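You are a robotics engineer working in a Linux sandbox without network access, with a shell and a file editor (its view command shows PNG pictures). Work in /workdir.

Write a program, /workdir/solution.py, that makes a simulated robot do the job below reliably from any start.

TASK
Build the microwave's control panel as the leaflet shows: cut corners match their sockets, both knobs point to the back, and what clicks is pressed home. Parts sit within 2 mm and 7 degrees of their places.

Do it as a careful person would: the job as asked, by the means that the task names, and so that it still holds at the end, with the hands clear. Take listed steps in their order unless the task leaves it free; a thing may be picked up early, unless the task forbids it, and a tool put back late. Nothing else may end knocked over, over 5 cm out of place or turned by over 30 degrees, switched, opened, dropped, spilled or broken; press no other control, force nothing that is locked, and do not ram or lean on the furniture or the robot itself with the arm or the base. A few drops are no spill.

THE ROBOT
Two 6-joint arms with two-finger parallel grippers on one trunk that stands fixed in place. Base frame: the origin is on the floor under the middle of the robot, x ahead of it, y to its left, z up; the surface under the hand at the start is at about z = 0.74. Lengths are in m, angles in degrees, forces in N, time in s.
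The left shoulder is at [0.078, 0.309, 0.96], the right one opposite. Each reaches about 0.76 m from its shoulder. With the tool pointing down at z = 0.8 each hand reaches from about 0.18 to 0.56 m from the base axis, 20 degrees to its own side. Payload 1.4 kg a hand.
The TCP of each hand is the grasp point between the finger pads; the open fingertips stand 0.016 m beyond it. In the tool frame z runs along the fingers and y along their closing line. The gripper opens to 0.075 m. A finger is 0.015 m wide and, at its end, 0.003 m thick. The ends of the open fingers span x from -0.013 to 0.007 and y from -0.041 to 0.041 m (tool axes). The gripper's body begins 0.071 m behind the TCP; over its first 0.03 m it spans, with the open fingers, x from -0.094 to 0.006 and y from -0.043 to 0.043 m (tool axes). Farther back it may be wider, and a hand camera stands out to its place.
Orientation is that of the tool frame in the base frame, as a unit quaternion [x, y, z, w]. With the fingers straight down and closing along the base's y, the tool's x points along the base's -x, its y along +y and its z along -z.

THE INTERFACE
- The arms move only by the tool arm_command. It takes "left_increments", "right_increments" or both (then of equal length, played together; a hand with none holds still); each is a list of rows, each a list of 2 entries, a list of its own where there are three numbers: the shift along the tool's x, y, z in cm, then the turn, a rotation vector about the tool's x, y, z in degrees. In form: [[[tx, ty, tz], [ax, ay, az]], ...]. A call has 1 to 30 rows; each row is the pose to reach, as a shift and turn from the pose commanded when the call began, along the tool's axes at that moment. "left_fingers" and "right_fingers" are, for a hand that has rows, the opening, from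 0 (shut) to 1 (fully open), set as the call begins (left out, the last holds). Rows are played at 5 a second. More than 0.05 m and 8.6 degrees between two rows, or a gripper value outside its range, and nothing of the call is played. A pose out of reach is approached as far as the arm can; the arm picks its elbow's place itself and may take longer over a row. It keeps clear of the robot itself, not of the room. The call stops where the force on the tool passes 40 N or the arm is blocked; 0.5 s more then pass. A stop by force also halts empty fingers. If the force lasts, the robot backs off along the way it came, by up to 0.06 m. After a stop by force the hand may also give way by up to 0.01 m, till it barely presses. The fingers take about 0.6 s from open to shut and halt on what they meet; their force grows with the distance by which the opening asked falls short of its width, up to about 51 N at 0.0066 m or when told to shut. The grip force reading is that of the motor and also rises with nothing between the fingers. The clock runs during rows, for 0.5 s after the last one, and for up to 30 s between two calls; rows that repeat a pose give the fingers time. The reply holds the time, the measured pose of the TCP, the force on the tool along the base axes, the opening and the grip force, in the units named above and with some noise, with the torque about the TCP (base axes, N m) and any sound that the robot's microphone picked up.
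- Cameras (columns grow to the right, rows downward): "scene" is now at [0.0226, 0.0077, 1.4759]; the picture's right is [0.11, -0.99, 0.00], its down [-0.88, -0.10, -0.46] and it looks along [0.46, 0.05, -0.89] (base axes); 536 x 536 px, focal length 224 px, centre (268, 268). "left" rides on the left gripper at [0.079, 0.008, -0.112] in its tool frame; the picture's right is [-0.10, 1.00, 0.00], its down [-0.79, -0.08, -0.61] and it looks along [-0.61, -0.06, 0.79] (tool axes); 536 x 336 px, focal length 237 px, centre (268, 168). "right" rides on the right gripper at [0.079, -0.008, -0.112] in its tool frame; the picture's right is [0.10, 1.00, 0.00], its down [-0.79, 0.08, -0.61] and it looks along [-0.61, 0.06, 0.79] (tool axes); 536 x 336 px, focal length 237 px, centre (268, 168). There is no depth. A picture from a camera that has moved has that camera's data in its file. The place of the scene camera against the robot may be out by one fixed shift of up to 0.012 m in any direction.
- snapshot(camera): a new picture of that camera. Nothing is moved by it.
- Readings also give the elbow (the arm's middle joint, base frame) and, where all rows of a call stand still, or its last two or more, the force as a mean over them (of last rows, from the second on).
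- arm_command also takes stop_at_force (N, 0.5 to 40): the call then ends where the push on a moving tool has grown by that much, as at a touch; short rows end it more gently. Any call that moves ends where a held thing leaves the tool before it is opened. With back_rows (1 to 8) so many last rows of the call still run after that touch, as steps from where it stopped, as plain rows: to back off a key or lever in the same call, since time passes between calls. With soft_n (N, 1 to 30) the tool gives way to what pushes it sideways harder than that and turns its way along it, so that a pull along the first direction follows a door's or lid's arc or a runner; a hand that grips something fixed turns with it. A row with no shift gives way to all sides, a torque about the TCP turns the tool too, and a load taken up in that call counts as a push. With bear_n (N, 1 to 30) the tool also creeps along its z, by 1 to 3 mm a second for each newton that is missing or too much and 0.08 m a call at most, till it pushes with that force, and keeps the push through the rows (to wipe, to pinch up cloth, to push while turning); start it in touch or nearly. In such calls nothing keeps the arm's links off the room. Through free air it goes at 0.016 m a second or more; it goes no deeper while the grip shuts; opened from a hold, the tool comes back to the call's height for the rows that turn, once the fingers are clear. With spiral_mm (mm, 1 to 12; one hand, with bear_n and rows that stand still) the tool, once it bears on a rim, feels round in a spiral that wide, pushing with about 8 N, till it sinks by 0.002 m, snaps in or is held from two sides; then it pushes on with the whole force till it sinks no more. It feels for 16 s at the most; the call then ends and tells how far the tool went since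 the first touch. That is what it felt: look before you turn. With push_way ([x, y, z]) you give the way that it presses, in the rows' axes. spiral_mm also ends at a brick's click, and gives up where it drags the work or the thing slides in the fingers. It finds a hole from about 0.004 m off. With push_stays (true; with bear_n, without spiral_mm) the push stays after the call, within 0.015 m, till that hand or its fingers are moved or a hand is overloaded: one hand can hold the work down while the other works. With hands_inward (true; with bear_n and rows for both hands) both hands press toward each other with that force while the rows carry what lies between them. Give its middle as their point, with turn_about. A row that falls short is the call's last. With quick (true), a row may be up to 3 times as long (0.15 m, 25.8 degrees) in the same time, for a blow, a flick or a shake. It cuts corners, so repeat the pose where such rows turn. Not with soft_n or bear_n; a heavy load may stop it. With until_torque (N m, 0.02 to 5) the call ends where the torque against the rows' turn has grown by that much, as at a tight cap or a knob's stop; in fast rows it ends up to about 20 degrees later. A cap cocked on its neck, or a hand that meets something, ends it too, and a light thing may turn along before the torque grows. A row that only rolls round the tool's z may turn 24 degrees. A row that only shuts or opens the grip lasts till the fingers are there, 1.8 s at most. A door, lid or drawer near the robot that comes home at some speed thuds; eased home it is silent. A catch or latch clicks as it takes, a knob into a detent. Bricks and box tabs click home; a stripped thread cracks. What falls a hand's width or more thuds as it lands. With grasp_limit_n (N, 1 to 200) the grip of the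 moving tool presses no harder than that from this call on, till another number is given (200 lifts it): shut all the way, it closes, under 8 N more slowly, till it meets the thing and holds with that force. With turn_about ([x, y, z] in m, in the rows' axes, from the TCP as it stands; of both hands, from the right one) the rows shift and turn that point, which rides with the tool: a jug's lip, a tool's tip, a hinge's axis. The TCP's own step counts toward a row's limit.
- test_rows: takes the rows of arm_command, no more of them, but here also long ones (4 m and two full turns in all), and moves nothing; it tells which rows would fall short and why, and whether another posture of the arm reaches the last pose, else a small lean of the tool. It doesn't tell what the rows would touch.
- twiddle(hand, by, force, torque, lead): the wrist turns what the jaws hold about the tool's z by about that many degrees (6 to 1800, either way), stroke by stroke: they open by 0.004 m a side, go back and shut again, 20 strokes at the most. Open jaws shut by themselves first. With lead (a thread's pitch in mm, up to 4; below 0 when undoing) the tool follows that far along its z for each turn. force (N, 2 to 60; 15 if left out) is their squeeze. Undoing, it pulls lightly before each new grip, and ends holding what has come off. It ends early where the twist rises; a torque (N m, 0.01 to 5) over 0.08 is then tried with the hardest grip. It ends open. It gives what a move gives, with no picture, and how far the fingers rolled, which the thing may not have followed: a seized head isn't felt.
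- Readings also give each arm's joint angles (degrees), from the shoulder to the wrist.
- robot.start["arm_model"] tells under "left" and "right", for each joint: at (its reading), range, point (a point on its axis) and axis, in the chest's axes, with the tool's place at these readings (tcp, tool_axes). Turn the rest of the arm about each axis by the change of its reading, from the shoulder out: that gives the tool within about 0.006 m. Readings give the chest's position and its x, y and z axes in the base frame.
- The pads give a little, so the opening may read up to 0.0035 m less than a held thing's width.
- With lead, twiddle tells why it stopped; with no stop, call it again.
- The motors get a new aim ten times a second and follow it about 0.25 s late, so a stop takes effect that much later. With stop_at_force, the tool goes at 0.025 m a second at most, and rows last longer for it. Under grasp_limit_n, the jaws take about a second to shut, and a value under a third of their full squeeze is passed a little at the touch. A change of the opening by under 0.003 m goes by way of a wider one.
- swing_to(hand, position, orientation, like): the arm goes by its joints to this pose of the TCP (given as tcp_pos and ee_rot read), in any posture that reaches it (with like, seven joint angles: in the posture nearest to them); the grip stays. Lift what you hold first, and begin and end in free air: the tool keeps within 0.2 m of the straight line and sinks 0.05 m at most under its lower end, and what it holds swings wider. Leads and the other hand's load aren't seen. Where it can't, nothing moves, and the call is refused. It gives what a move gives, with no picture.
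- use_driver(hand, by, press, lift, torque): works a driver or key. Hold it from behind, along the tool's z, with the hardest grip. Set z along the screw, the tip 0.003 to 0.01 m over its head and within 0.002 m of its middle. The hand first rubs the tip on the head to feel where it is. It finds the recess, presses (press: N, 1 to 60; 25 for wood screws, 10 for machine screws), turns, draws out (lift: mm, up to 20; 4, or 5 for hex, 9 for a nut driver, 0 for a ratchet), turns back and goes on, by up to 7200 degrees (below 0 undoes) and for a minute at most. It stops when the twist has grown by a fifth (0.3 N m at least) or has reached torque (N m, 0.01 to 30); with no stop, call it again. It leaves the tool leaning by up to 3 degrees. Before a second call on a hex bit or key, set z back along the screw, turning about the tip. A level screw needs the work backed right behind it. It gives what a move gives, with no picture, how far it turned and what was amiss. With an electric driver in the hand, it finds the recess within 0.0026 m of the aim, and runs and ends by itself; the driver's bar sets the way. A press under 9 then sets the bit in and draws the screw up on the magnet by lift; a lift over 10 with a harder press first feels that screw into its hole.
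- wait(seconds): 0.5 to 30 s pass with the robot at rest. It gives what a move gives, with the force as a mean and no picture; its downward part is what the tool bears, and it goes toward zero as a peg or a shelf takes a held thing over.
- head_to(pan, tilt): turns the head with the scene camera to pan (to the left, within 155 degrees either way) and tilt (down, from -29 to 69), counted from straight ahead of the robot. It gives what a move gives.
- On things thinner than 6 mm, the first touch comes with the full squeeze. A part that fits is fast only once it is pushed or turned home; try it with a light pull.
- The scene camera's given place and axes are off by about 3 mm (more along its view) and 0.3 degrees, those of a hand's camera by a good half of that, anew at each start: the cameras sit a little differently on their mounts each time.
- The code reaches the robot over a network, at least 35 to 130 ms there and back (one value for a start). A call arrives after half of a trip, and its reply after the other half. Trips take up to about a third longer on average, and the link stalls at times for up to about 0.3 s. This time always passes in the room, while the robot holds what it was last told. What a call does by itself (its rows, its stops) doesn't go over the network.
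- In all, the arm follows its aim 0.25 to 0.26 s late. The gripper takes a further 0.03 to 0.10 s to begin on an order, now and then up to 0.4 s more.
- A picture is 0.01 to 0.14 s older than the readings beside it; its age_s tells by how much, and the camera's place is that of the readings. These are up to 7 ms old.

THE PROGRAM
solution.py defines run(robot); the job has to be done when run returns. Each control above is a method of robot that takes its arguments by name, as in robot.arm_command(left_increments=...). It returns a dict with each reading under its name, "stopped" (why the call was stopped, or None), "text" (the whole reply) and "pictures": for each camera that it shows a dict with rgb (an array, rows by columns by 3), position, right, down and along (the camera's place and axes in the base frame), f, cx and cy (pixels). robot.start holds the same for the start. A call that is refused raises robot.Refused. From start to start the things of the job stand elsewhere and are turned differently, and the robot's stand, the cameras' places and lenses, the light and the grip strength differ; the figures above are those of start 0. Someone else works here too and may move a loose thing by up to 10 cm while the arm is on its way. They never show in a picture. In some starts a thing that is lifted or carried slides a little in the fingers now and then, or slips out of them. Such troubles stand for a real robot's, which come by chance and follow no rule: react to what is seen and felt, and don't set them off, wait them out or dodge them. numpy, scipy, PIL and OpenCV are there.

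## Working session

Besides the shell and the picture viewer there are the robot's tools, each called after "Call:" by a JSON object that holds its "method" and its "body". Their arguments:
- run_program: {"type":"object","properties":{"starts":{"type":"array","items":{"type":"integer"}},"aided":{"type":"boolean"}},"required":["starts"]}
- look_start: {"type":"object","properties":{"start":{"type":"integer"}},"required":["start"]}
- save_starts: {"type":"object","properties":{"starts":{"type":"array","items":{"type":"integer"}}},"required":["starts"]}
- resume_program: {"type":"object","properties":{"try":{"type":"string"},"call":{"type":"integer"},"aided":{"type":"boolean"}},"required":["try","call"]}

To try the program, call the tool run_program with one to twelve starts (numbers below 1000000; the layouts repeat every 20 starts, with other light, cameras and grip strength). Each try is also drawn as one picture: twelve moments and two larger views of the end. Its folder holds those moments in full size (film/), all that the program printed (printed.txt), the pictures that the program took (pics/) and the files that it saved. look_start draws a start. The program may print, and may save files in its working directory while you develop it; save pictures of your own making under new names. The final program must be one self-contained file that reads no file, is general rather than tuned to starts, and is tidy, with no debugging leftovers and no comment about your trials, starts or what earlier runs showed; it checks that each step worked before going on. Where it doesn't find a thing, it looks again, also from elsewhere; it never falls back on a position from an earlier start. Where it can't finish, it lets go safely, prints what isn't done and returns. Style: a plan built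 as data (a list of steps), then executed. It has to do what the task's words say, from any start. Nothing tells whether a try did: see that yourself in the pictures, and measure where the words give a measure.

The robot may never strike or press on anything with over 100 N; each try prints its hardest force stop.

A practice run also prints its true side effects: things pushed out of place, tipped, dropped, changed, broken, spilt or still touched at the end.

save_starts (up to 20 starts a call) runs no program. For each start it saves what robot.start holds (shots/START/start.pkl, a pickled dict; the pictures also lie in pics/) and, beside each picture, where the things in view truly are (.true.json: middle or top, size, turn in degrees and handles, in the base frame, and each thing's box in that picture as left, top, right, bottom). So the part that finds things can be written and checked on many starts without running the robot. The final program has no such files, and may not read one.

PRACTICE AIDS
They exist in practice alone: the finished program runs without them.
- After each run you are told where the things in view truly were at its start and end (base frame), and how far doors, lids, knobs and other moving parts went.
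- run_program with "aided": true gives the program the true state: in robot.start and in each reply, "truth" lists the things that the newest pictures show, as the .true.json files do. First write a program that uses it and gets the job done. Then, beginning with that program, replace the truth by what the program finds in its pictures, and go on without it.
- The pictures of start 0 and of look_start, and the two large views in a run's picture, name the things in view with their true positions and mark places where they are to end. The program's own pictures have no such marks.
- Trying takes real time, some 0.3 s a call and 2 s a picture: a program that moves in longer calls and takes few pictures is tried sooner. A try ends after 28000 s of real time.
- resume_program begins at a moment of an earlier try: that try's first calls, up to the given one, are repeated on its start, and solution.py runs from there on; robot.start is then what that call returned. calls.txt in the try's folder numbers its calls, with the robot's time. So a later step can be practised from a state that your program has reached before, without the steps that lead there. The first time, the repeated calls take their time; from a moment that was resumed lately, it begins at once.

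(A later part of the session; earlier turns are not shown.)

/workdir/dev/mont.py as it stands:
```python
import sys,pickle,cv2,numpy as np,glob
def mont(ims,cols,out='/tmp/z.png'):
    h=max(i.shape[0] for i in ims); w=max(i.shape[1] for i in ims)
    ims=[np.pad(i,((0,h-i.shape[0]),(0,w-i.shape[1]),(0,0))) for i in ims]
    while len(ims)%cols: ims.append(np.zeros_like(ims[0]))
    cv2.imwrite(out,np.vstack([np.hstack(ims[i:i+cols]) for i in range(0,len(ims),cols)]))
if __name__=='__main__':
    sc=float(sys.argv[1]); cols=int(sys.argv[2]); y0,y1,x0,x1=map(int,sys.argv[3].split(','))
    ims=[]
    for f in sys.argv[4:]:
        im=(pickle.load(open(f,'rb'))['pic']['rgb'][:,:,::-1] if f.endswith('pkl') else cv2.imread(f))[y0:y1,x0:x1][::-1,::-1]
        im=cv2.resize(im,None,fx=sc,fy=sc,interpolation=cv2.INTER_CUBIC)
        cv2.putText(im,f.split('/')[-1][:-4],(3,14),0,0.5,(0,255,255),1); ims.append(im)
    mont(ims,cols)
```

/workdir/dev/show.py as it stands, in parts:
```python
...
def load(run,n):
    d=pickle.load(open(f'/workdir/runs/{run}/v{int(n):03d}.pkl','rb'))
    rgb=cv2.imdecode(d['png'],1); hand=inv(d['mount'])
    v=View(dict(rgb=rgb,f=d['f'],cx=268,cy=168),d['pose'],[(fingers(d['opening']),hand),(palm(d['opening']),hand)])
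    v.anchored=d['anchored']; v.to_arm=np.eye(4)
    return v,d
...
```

```bash
cd /workdir; cat > dev/mv.py <<'E'
"""mv.py RUN c0 c1: aims vs readings"""
import pickle,sys,numpy as np
np.set_printoptions(precision=1,suppress=True,linewidth=200)
f=open(f'/workdir/runs/{sys.argv[1]}/moves.pk','rb')
try:
    while 1:
        m=pickle.load(f)
        if int(sys.argv[2])<=m['call']<=int(sys.argv[3]): print(m['call'],m['side'][0],len(m['aims']),'aim',m['aims'][-1],'q-aim',m['q']-m['aims'][-1],'sag',m['before'][2])
except EOFError: pass
E
python3 dev/mv.py 034_start49 506 524; python3 dev/mv.py 034_start49 808 840; python3 dev/show.py 034_start49 1 all 139 214 216 221; ls runs/034_start49/film | head -20
```

```text
507 r 5 aim [ 19.   44.7  76.8  47.9 -14.9 -69.3] q-aim [ 0.   1.3  0.2 -0.2 -0.1 -0.1] sag [ 0.   0.  -0.2  0.1 -0.   0.1]
511 r 12 aim [ 44.2  69.8  32.1  71.  -23.3 -82.5] q-aim [-0.2  1.3 -0.1  1.5  0.4  0.1] sag [ 0.   0.  -0.2  0.1 -0.   0.1]
515 r 5 aim [ 44.   70.3  28.1  73.5 -22.9 -82.9] q-aim [-0.  -0.3 -1.4 -0.1 -0.   0. ] sag [-0.  -0.2 -0.  -0.1 -0.1  0.1]
519 r 36 aim [-47.8  -2.  100.8  60.3   0.5   1.5] q-aim [ 0.4  0.8 -0.8  0.7 -0.3 -0.4] sag [-0.  -0.2 -0.  -0.1 -0.1  0.1]
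522 l 22 aim [-24.2  21.7 129.5 -13.   20.1  18.1] q-aim [ 0.  -1.2  0.2  0.1 -0.1 -0.2] sag [-0.  -0.4  0.3 -0.3 -0.1 -0. ]
524 l 8 aim [-24.8  28.4 128.3 -19.1  20.8  19.1] q-aim [-0.1 -1.   0.8  0.3 -0.  -0.3] sag [ 0.1 -0.2  0.2 -0.1 -0.1 -0.1]
809 r 16 aim [ 3.7 75.4 38.4  6.6  0.2  1.3] q-aim [ 0.3 -1.2  1.3 -0.4 -0.3 -0.3] sag [-0.  -0.1 -0.1 -0.1  0.  -0.1]
811 r 8 aim [ 4.8 78.7 38.5  3.3  1.   1.9] q-aim [-0.3 -0.5 -0.7  0.5 -0.4 -0.3] sag [-0.1  0.  -0.2  0.1  0.  -0.1]
812 r 4 aim [ 4.9 76.6 39.8  3.2  1.1  1.9] q-aim [-0.3  1.5 -0.4  0.4 -0.4 -0.4] sag [-0.  -0.1 -0.1  0.   0.1 -0. ]
813 r 4 aim [ 4.9 76.4 38.7  3.2  1.1  1.9] q-aim [-0.2  0.5 -0.7  0.4 -0.4 -0.2] sag [ 0.  -0.2 -0.1  0.   0.1 -0. ]
814 r 6 aim [ 4.9 78.5 39.9  3.2  1.1  1.9] q-aim [-0.3 -0.4  0.8  0.  -0.4 -0.3] sag [-0.  -0.1  0.1  0.   0.1 -0. ]
815 r 6 aim [ 4.9 76.5 38.8  3.9  1.1  1.9] q-aim [-0.2  0.9  0.1  0.2 -0.4 -0.3] sag [-0.  -0.2 -0.1  0.   0.1 -0. ]
817 r 6 aim [ 5.4 79.8 40.1  1.6  2.9  3.2] q-aim [-0.3 -0.9  0.2  0.4 -0.4 -0.5] sag [ 0.  -0.2  0.  -0.1  0.1 -0. ]
818 r 3 aim [ 5.4 79.9 39.1  2.2  2.9  3.2] q-aim [-0.2 -0.7  0.4 -0.4 -0.2 -0.2] sag [ 0.  -0.1 -0.1 -0.1  0.1  0. ]
820 r 15 aim [ 8.1 84.1 30.2  8.2 15.2 12.2] q-aim [-0.2 -1.1  0.8 -0.2 -0.5 -0.4] sag [ 0.  -0.1 -0.1 -0.1  0.1  0. ]
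821 r 3 aim [ 8.1 84.3 30.1  7.5 15.2 12.2] q-aim [-0.1 -0.3 -0.9  0.8 -0.2 -0.2] sag [ 0.  -0.  -0.2 -0.1  0.1  0. ]
822 r 4 aim [ 7.3 82.2 31.1  7.4 14.4 12.2] q-aim [ 0.2  0.4  0.8 -0.3 -0.1 -0.1] sag [ 0.  -0.2 -0.  -0.2  0.   0. ]
825 r 5 aim [ 7.3 78.  31.  11.4 14.4 12.2] q-aim [ 0.2  0.2 -0.5  1.4 -0.  -0. ] sag [ 0.   0.  -0.2 -0.   0.2  0. ]
828 r 6 aim [ 4.2 76.  33.9  9.6  0.4  1.3] q-aim [ 0.3  1.1 -0.7  0.6  0.2  0.5] sag [ 0.   0.  -0.2 -0.   0.2  0. ]
830 r 8 aim [ 4.  84.  27.3  9.3 -0.3  0.7] q-aim [ 0.2 -0.1  0.6  0.   0.3  0.5] sag [-0.  -0.1 -0.  -0.1  0.1 -0. ]
831 r 5 aim [ 4.8 82.1 27.2 10.  -0.3  0.7] q-aim [-0.2 -0.2  2.4 -1.1  0.1  0.3] sag [-0.  -0.3 -0.1  0.   0.1 -0.1]
832 r 5 aim [ 4.  84.  27.  10.2  0.4  0.7] q-aim [ 0.2 -1.2  3.1 -1.  -0.7  0.1] sag [-0.  -0.1 -0.3  0.2  0.1 -0.1]
833 r 5 aim [ 4.8 84.2 26.8 10.3  0.5  0.7] q-aim [-0.2 -0.5  3.3  0.2 -0.2  0.3] sag [ 0.   0.1 -0.5  0.3  0.2 -0.1]
834 r 8 aim [ 4.8 82.4 26.6  9.5 -0.3  0.7] q-aim [-0.2 -0.6  6.1 -0.1  0.3  0.1] sag [ 0.  -0.  -0.6  0.2  0.1 -0.1]
836 r 7 aim [ 3.8 84.9 27.7  7.5 -1.3 -0. ] q-aim [ 0.2 -0.8  0.8  0.1  0.1  0.3] sag [ 0.   0.2 -0.8  0.2  0.1 -0.1]
837 r 3 aim [ 3.8 83.3 28.9  7.5 -0.6 -0. ] q-aim [ 0.1  0.9 -0.6  0.9 -0.5  0.2] sag [ 0.   0.1 -0.7  0.2  0.1 -0. ]
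00_0s.png
01_50s.png
02_89s.png
03_158s.png
04_247s.png
05_343s.png
06_526s.png
07_682s.png
08_839s.png
09_1038s.png
10_1215s.png
11_1475s.png
```

View /tmp/z.png

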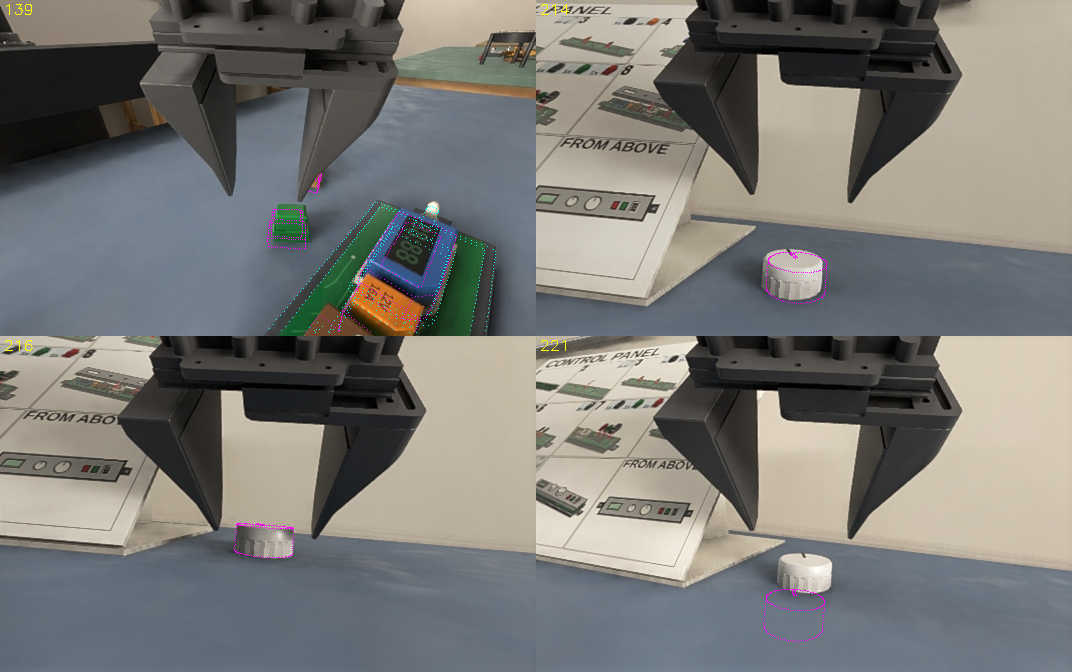

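```bash
cd /workdir; python3 dev/mv.py 034_start49 840 846;  python3 dev/mv.py 034_start49 928 934; python3 dev/mv.py 034_start49 986 991; sed -n '840,846p' runs/034_start49/calls.txt | cut -c1-200; ls runs/034_start49 | grep -v -E '^v[0-9]|^ck' ; python3 dev/show.py 034_start49 1 all 220 247 264 287
```

```text
841 r 5 aim [ 5.2 78.8 32.4 10.1  4.   3.9] q-aim [-0.  -1.1  3.2 -2.7  0.1  0. ] sag [ 0.   0.  -0.5  0.2  0.1 -0. ]
845 r 6 aim [  1.8  79.9  27.9  13.8 -10.2  -6.4] q-aim [ 0.4 -0.8  0.6 -0.4  0.7  0.3] sag [ 0.   0.  -0.5  0.2  0.1 -0. ]
928 r 17 aim [16.1 39.7 69.6 44.1 32.5 79.6] q-aim [ 0.4 -0.7  0.4  0.7 -0.4  0.4] sag [-0.  -0.1  0.1  0.1 -0.  -0.1]
932 r 16 aim [ 3.9 80.2 26.4 16.9  0.7  1.7] q-aim [ 0.4 -1.2  0.3 -1.8  0.5  0.4] sag [-0.1 -0.   0.1 -0.  -0.  -0.1]
989 r 25 aim [ 4.5 77.2 32.4 14.  -1.2  0.8] q-aim [-0.3 -0.4  1.9 -0.3  0.1 -0.5] sag [ 0.  -0.  -0.   0.2  0.1  0.1]
840 1103.3 s arm_command
841 1104.9 s arm_command
842 1105.7 s swing_to
843 1117.5 s test_rows
844 1117.6 s test_rows
845 1119.3 s arm_command
846 1119.4 s snapshot
calls.txt
film
film.png
log.txt
moves.pk
pics
printed.txt
solution.py
```

View /tmp/z.png

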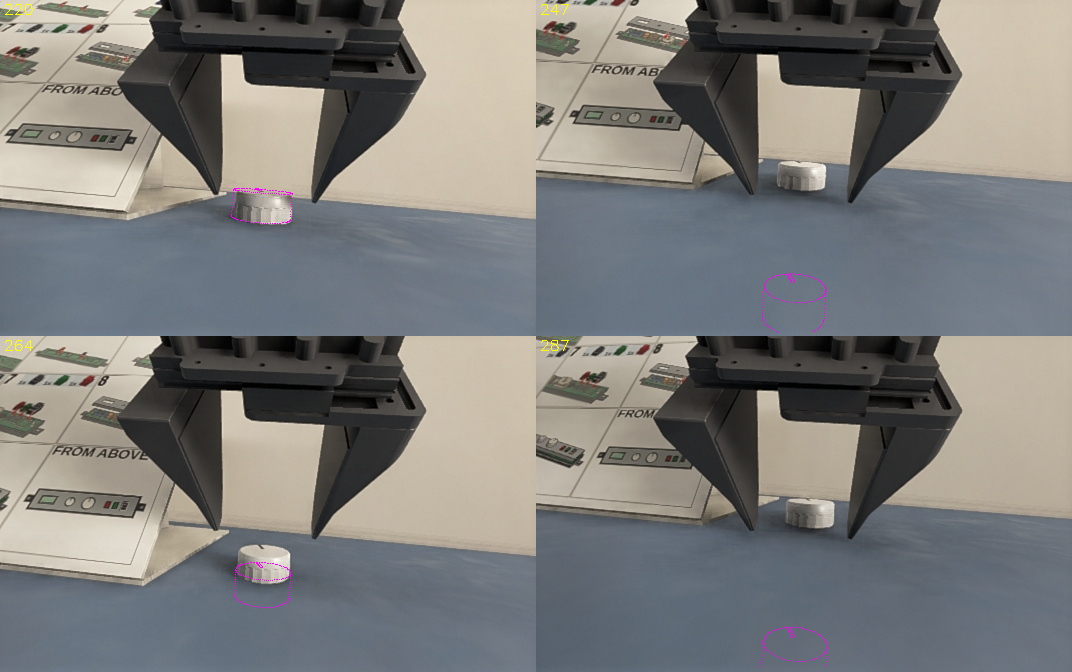

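```bash
cd /workdir && ls && wc -l src/*.py
```

```text
build.sh
dev
log.txt
pics
runs
shots
solution.py
src
src_024
src_027
src_028
src_029
src_030
src_031
src_034
start0
   104 src/a_geometry.py
    84 src/b_shapes.py
   151 src/c_parts.py
    40 src/d_kinematics.py
   162 src/e_fitting.py
   255 src/f_arm.py
   348 src/g_seeing.py
    94 src/h_planning.py
   152 src/i_routes.py
   308 src/j_handling.py
   280 src/k_seating.py
   216 src/l_job.py
    24 src/m_run.py
  2218 total
```

```bash
cd /workdir && cat src/f_arm.py src/d_kinematics.py
```

```text
# ---------------------------------------------------------------- the arms

TABLE_HEIGHT = 740.0
FULL_OPENING, EMPTY = 75.0, 2.5
STIFFNESS = np.array([80.0, 80, 80, 10, 10, 10])
FRICTION = np.array([0.27, 0.9, 0.65, 0.4, 0.35, 0.36])
BACKLASH = np.array([0.13, 0.05, 0.0, 0.0, 0.08, 0.05])
JOINT_GRAIN = np.array([0.03, 0.06, 0.1, 0.12, 0.1, 0.25])
# An arm's errors: joint offsets, shift and tilt of its root, nudge of its camera, backlash.
ERROR_SIGMAS = np.r_[[3.0] * 6, 5, 5, 10, 0.2, 0.2, 0.3, 0.3, 0.8, 0.15, 0.15, 0.15, [0.05] * 6]
# The hand as balls (x, y, z and radius) and the trunk's front corner, as the robot keeps them apart.
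HAND_BALLS = np.array([(75, 0, -126, 24)] + [(x, side * y, z, radius) for side in (-1, 1)
                                             for x, y, z, radius in ((-77, 42, -52, 25), (-10, 42, -52, 25), (-5, 39, 12, 13))], float)
TRUNK_CORNER = np.array([161.0, 430.0, TABLE_HEIGHT + 124])


class Trouble(Exception):
    """Something went other than planned; the step is taken up again from what can be seen."""


class Stopped(Trouble):
    """The robot ended a move by itself."""


class Shifted(Trouble):
    """The held part is not seen where the fingers took it."""


class Arm:
    """Moves one soft arm to world poses, allowing for its calibration errors and for the friction in its joints."""

    def __init__(self, robot, side, sounds):
        self.robot, self.side, self.sounds = robot, side, sounds
        start = robot.start
        first, second = 1000 * (start['chest position'] + np.array(start['arm_model'][side]['point'][:2]) @ start['chest axes'])
        self.root = frame([first[0], first[1], second[2]])
        self.outward = np.sign(first[1])
        self.errors = np.zeros(len(ERROR_SIGMAS))
        self.friction, self.sag, self.way, self.load = FRICTION.copy(), np.zeros(6), np.zeros(6), np.zeros(6)
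        self.sightings, self.held, self.in_hand, self.hand_doubt = [], None, None, None
        self.read(start)
        self.aim, self.adrift = self.q.copy(), False
        picture = start['pictures'][side]
        axes = Rotation.from_matrix(np.c_[picture['right'], picture['down'], picture['along']]).as_matrix()
        self.given_mount = inv(self.root @ forward(self.q)) @ frame(1000 * np.array(picture['position']), axes)

    def read(self, reply):
        tool = frame(1000 * np.array(reply[f'{self.side}_tcp_pos']), Rotation.from_quat(reply[f'{self.side}_ee_rot']).as_matrix())
        self.q = inverse(inv(self.root) @ tool)
        self.opening = 1000 * reply[f'{self.side}_opening']
        self.reply = reply
        self.sounds += re.findall('snap|pop', ' '.join(re.findall('heard:.*', reply['text'])))

    def footing(self, errors):
        tilt = np.concatenate([errors[..., 6:11], np.zeros_like(errors[..., :1])], -1)
        return raised(self.root, -TABLE_HEIGHT) @ nudge(tilt)

    @staticmethod
    def true_joints(q, aim, errors):
        return q + errors[..., :6] - (BACKLASH + errors[..., 17:]) * np.tanh((aim - q) / 0.15)

    def camera_for(self, q, aim, errors):
        return self.footing(errors) @ forward(self.true_joints(q, aim, errors)) @ self.given_mount @ nudge(errors[..., 11:17])

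    @property
    def joints(self):
        return self.true_joints(self.q, self.aim, self.errors)

    @property
    def mount(self):
        return self.given_mount @ nudge(self.errors[11:17])

    @property
    def pose(self):
        return self.pose_at(self.joints)

    def pose_at(self, joints):
        return self.footing(self.errors) @ forward(joints)

    def joints_at(self, T):
        return inverse(inv(self.footing(self.errors)) @ T)

    def leeway(self, T):
        """How far the joints stay from their limits at these poses."""
        joints = self.joints_at(T)
        read = joints - self.errors[:6]
        return np.minimum(np.minimum(read, joints) - JOINT_LOW, JOINT_HIGH - read).min(-1)

    def room(self, joints):
        """How far the hand stays from the trunk and from the arm's own pillar, going by the readings."""
        P = apply(self.root @ forward(joints - self.errors[:6]), HAND_BALLS[:, :3])
        slab = np.linalg.norm(np.maximum(np.where([False, True, False], np.abs(P), P) - TRUNK_CORNER, 0), axis=-1)
        pillar = np.maximum(np.linalg.norm(P[..., :2] - self.root[:2, 3], axis=-1) - 60, P[..., 2] - self.root[2, 3] - 30)
        return (np.minimum(slab, pillar) - HAND_BALLS[:, 3]).min(-1)

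    def play(self, aims, opening=None, **options):
        """Sends joint aims as rows, with more between those that lie far apart, and notes what is heard meanwhile."""
        if opening is not None:
            options[f'{self.side}_fingers'] = float(np.clip(opening / FULL_OPENING, 0, 1))
        aims = np.vstack([self.aim, aims])
        steps = gap(forward(aims[:-1]), forward(aims[1:]))
        counts = np.maximum(np.linalg.norm(steps[:, :3], axis=1) // 44, np.linalg.norm(steps[:, 3:], axis=1) // 7.5) + 1
        aims = between(aims, np.r_[0, np.cumsum(counts)], np.arange(1, counts.sum() + 1))
        for rows in np.array_split(aims, -(-len(aims) // 30)):
            try:
                reply = self.robot.arm_command(**{f'{self.side}_increments': as_rows(gap(forward(self.aim), forward(rows)))}, **options)
            except self.robot.Refused as refusal:
                raise Trouble(f'a move of the {self.side} arm was refused: {refusal}') from None
            self.read(reply)
            self.aim = rows[-1]
            trace_call(self, reply)  #D
            self.adrift |= bool(reply['stopped']) or 'out of reach' in reply['text']
            if reply['stopped']:
                self.aim, self.way, self.load = self.q.copy(), np.zeros(6), np.zeros(6)
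                raise Stopped(f"the {self.side} arm was stopped: {reply['stopped']}")
            if any(float(length) > 0.0025 for length in re.findall(r'short by ([\d.]+) m', reply['text'])):
                raise Trouble(f'the {self.side} arm fell short')

    def realign(self):
        """Makes sure, in free air, that the robot's commanded pose is the aim on record."""
        if not self.adrift:
            return
        T = self.root @ forward(self.q)
        with suppress(self.robot.Refused):
            reply = self.robot.swing_to(hand=self.side, position=(T[:3, 3] / 1000).tolist(), like=list(self.reply[f'{self.side}_joint angles']),
                                        orientation=Rotation.from_matrix(T[:3, :3]).as_quat().tolist())
            self.aim, self.way, self.load, self.adrift = self.q.copy(), np.zeros(6), np.zeros(6), False
            self.read(reply)
            trace_call(self, self.reply)  #D
            note('NOTE realigned', self.aim - self.q)  #D

    def relax(self):
        """Takes all push off the hand where it stands."""
        aim, self.way, self.load = self.q + self.sag, np.zeros(6), np.zeros(6)
        self.play(np.linspace(self.aim, aim, 4)[1:])

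    @staticmethod
    def pushing(joints, force, at):
        """The joints are springs, so aiming them off by the torque that a force at the tool's point needs gives it without tilting the hand."""
        J = jacobian(joints)
        torque = J[:3].T @ force + np.radians(J[3:].T @ np.cross(forward(joints)[:3, :3] @ at, force))
        return np.degrees(np.degrees(torque) / 1000 / STIFFNESS)

    def aims_along(self, path):
        """The aims for true joint angles: each joint is aimed past its goal by what friction holds back. Also tells which joints move."""
        before = self.joints
        aims, aim, turned_at = [], self.aim - self.load, before
        for joints in path:
            moving = np.abs(joints - turned_at) > JOINT_GRAIN
            self.way = np.where(moving, np.sign(joints - turned_at), self.way)
            turned_at = np.where(moving, joints, turned_at)
            bearing = 0 if self.held is None else self.pushing(joints, self.held.kind.weight * UP, self.in_hand[:3, 3])
            aim = np.where(turned_at != before, joints - self.errors[:6] + self.sag + bearing + self.way * self.friction, aim)
            aims.append(aim)
        return np.array(aims), turned_at != before

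    def follow(self, path, opening=None, pace=1.0, learn=True):
        """Goes along true joint angles, easing in and out, and learns from where the joints come to rest."""
        path = np.vstack([self.joints, path])
        poses = forward(path)
        steps = gap(poses[:-1], poses[1:])
        effort = np.max([np.linalg.norm(steps[:, :3], axis=1) / 36, np.linalg.norm(steps[:, 3:], axis=1) / 5.5,
                         np.abs(np.diff(path, axis=0)).max(1) / 9], axis=0) / pace
        marks = np.r_[0, np.cumsum(effort + 1e-9)]
        count = 1
        while (strides := np.minimum(1, np.minimum(0.4 * np.arange(1, count + 1), 0.06 * 2.5 ** np.arange(count)[::-1]))).sum() < marks[-1]:
            count += 1
        aims, moved = self.aims_along(between(path, marks, np.cumsum(strides) / strides.sum() * marks[-1]))
        before = (self.q, self.aim, self.sag, self.friction, path[0])  #D
        self.load = np.zeros(6)
        self.play(aims, opening)
        trace_move(self, before, aims, path, moved, learn)  #D
        if learn:
            miss = np.where(moved, path[-1] - self.joints, 0).clip(-0.6, 0.6)
            self.friction = (self.friction + 0.06 * self.way * miss).clip(0.4 * FRICTION, 2 * FRICTION)
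            self.sag = (self.sag + 0.3 * miss).clip(-3, 3)

    def work(self, strokes, at):
        """Goes through strokes of (rows, tool pose, force), pushing with that world force at the tool's point `at`."""
        keys = [np.r_[self.joints, self.load]] + [np.r_[self.joints_at(T), self.pushing(self.joints_at(T), force, at)] for _, T, force in strokes]
        marks = np.cumsum([0] + [rows for rows, _, _ in strokes])
        path, loads = np.hsplit(between(np.array(keys), marks, np.arange(1, marks[-1] + 1)), 2)
        aims, self.load = self.aims_along(path)[0] + loads, loads[-1]
        self.play(aims)

    def glide(self, T, opening=None, pace=0.6, learn=True):
        """Goes straight to a pose."""
        if self.leeway(T) < -4:
            raise Trouble(f'the {self.side} arm does not reach there')
        way = gap(self.pose, T)
        count = int(np.linalg.norm(way) / 10) + 1
        path = self.joints_at(self.pose @ nudge(np.outer(np.arange(1, count + 1) / count, way)))
        self.follow(path, opening, pace, learn)

    def settle(self, T, sideways, upward):
        for _ in range(5):
            miss = self.pose[:3, 3] - T[:3, 3]
            note('  settle', miss)  #D
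            if np.hypot(*miss[:2]) < sideways and abs(miss[2]) < upward:
                break
            self.glide(T, pace=0.2)

    def grip(self, opening, **options):
        self.play([self.aim] * 4, opening, **options)

    def allows(self, path):
        """Whether the robot would go along these joint angles without meeting itself."""
        steps = gap(forward(self.aim), forward(path - self.errors[:6]))
        try:
            text = self.robot.test_rows(**{f'{self.side}_increments': as_rows(steps)})['text']
        except self.robot.Refused:
            return False
        DBG['calls'] += 1  #D
        if 'short' in text: note('  test', text)  #D
        return 'short' not in text


def between(points, marks, times):
    return np.stack([np.interp(times, marks, column) for column in points.T], -1)


def as_rows(steps):
    """Rows for the robot; a turn that passes 180 degrees is carried on, not folded back."""
    for before, step in zip(steps, steps[1:]):
        if np.linalg.norm(step[3:] - before[3:]) > 200:
            step[3:] -= 360 * unit(step[3:])
    return [[(step[:3] / 10).tolist(), step[3:].tolist()] for step in steps]


def calibrate(arms, board, board_sigmas, rounds):
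    """Fits both arms' errors and the board's place to the sightings of the board. Returns the place and the covariance."""
    count = len(ERROR_SIGMAS)
    x = np.concatenate([arm.errors for arm in arms] + [np.zeros(3)])
    prior = knowledge(*ERROR_SIGMAS, *ERROR_SIGMAS, *board_sigmas)
    for _ in range(rounds):
        normal, slope = prior.copy(), -prior @ x
        for i, arm in enumerate(arms):
            if not arm.sightings:
                continue
            q, aim, camera, whitener = (np.array(column) for column in zip(*arm.sightings))
            columns = np.r_[i * count + np.arange(count), 2 * count + np.arange(3)]
            trials = (x[columns] + np.vstack([np.zeros(len(columns)), 1e-3 * np.eye(len(columns))]))[:, None]
            place = board @ frame(trials[..., -3:] * [1, 1, 0], yaw=trials[..., -1])
            miss = (whitener @ gap(place @ camera, arm.camera_for(q, aim, trials[..., :count]))[..., None])[..., 0]
            size = np.linalg.norm(miss[0], axis=1, keepdims=True)
            miss /= np.sqrt(1 + (size / max(4, 2 * np.median(size))) ** 2)
            J = (miss[1:] - miss[0]).reshape(len(columns), -1) / 1e-3
            normal[np.ix_(columns, columns)] += J @ J.T
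            slope[columns] -= J @ miss[0].ravel()
        x = x + np.linalg.solve(normal, slope)
    for i, arm in enumerate(arms):
        arm.errors = x[i * count:(i + 1) * count]
    return board @ frame([x[-3], x[-2], 0], yaw=x[-1]), np.linalg.inv(normal)


# ---------------------------------------------------------------- kinematics

SHOULDER_OUT, UPPER_ARM, FOREARM, FOREARM_BEND, WRIST_LINK = 20.0, 264.0, 252.2, 13.76, 74.0
WRIST_TO_TCP = np.array([44.0, 0.0, 166.3])
JOINT_LOW = np.array([-140.0, -85.0, 25.0, -86.0, -86.0, -116.0])
JOINT_HIGH = np.array([140.0, 116.0, 172.0, 86.0, 86.0, 116.0])


def forward(q):
    """The tool pose, from the point where the arm's first axis passes the shoulder's height."""
    q = np.asarray(q, float)
    upper, fore, wrist = q[..., 1], q[..., 1] + q[..., 2] - FOREARM_BEND, q[..., 1:4].sum(-1)
    p = UPPER_ARM * turn(1, upper)[..., 2] + FOREARM * turn(1, fore)[..., 2] + WRIST_LINK * turn(1, wrist)[..., 2]
    R = turn(1, wrist) @ turn(0, q[..., 4]) @ turn(2, q[..., 5])
    return frame(yaw=q[..., 0]) @ frame(p + [SHOULDER_OUT, 0, 0] + R @ WRIST_TO_TCP, R)


def inverse(T):
    """The joint angles for tool poses; the elbow's is below its limit where the arm is too short."""
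    centre = T[..., :3, 3] - T[..., :3, :3] @ WRIST_TO_TCP
    azimuth = np.degrees(np.arctan2(centre[..., 1], centre[..., 0]))
    R = turn(2, -azimuth) @ T[..., :3, :3]
    wrist = np.arctan2(R[..., 0, 2], R[..., 2, 2]) % (2 * np.pi)
    out = np.hypot(centre[..., 0], centre[..., 1]) - SHOULDER_OUT - WRIST_LINK * np.sin(wrist)
    up = centre[..., 2] - WRIST_LINK * np.cos(wrist)
    cosine = (out ** 2 + up ** 2 - UPPER_ARM ** 2 - FOREARM ** 2) / (2 * UPPER_ARM * FOREARM)
    bend = np.arccos(np.clip(cosine, -1, 1))
    upper = np.arctan2(out, up) - np.arctan2(FOREARM * np.sin(bend), UPPER_ARM + FOREARM * np.cos(bend))
    elbow = bend + np.radians(FOREARM_BEND)
    side, roll = -np.arcsin(np.clip(R[..., 1, 2], -1, 1)), np.arctan2(R[..., 1, 0], R[..., 1, 1])
    return np.degrees(np.stack([np.radians(azimuth), upper, elbow, wrist - upper - elbow, side, roll], -1))


def jacobian(q):
    """Shift and turn of the tool along the base's axes for a degree of each joint."""
    T = forward(q)
    local = gap(T, forward(q + 0.01 * np.eye(6))) * 100
    return np.vstack([T[:3, :3] @ local[:, :3].T, T[:3, :3] @ local[:, 3:].T])
```

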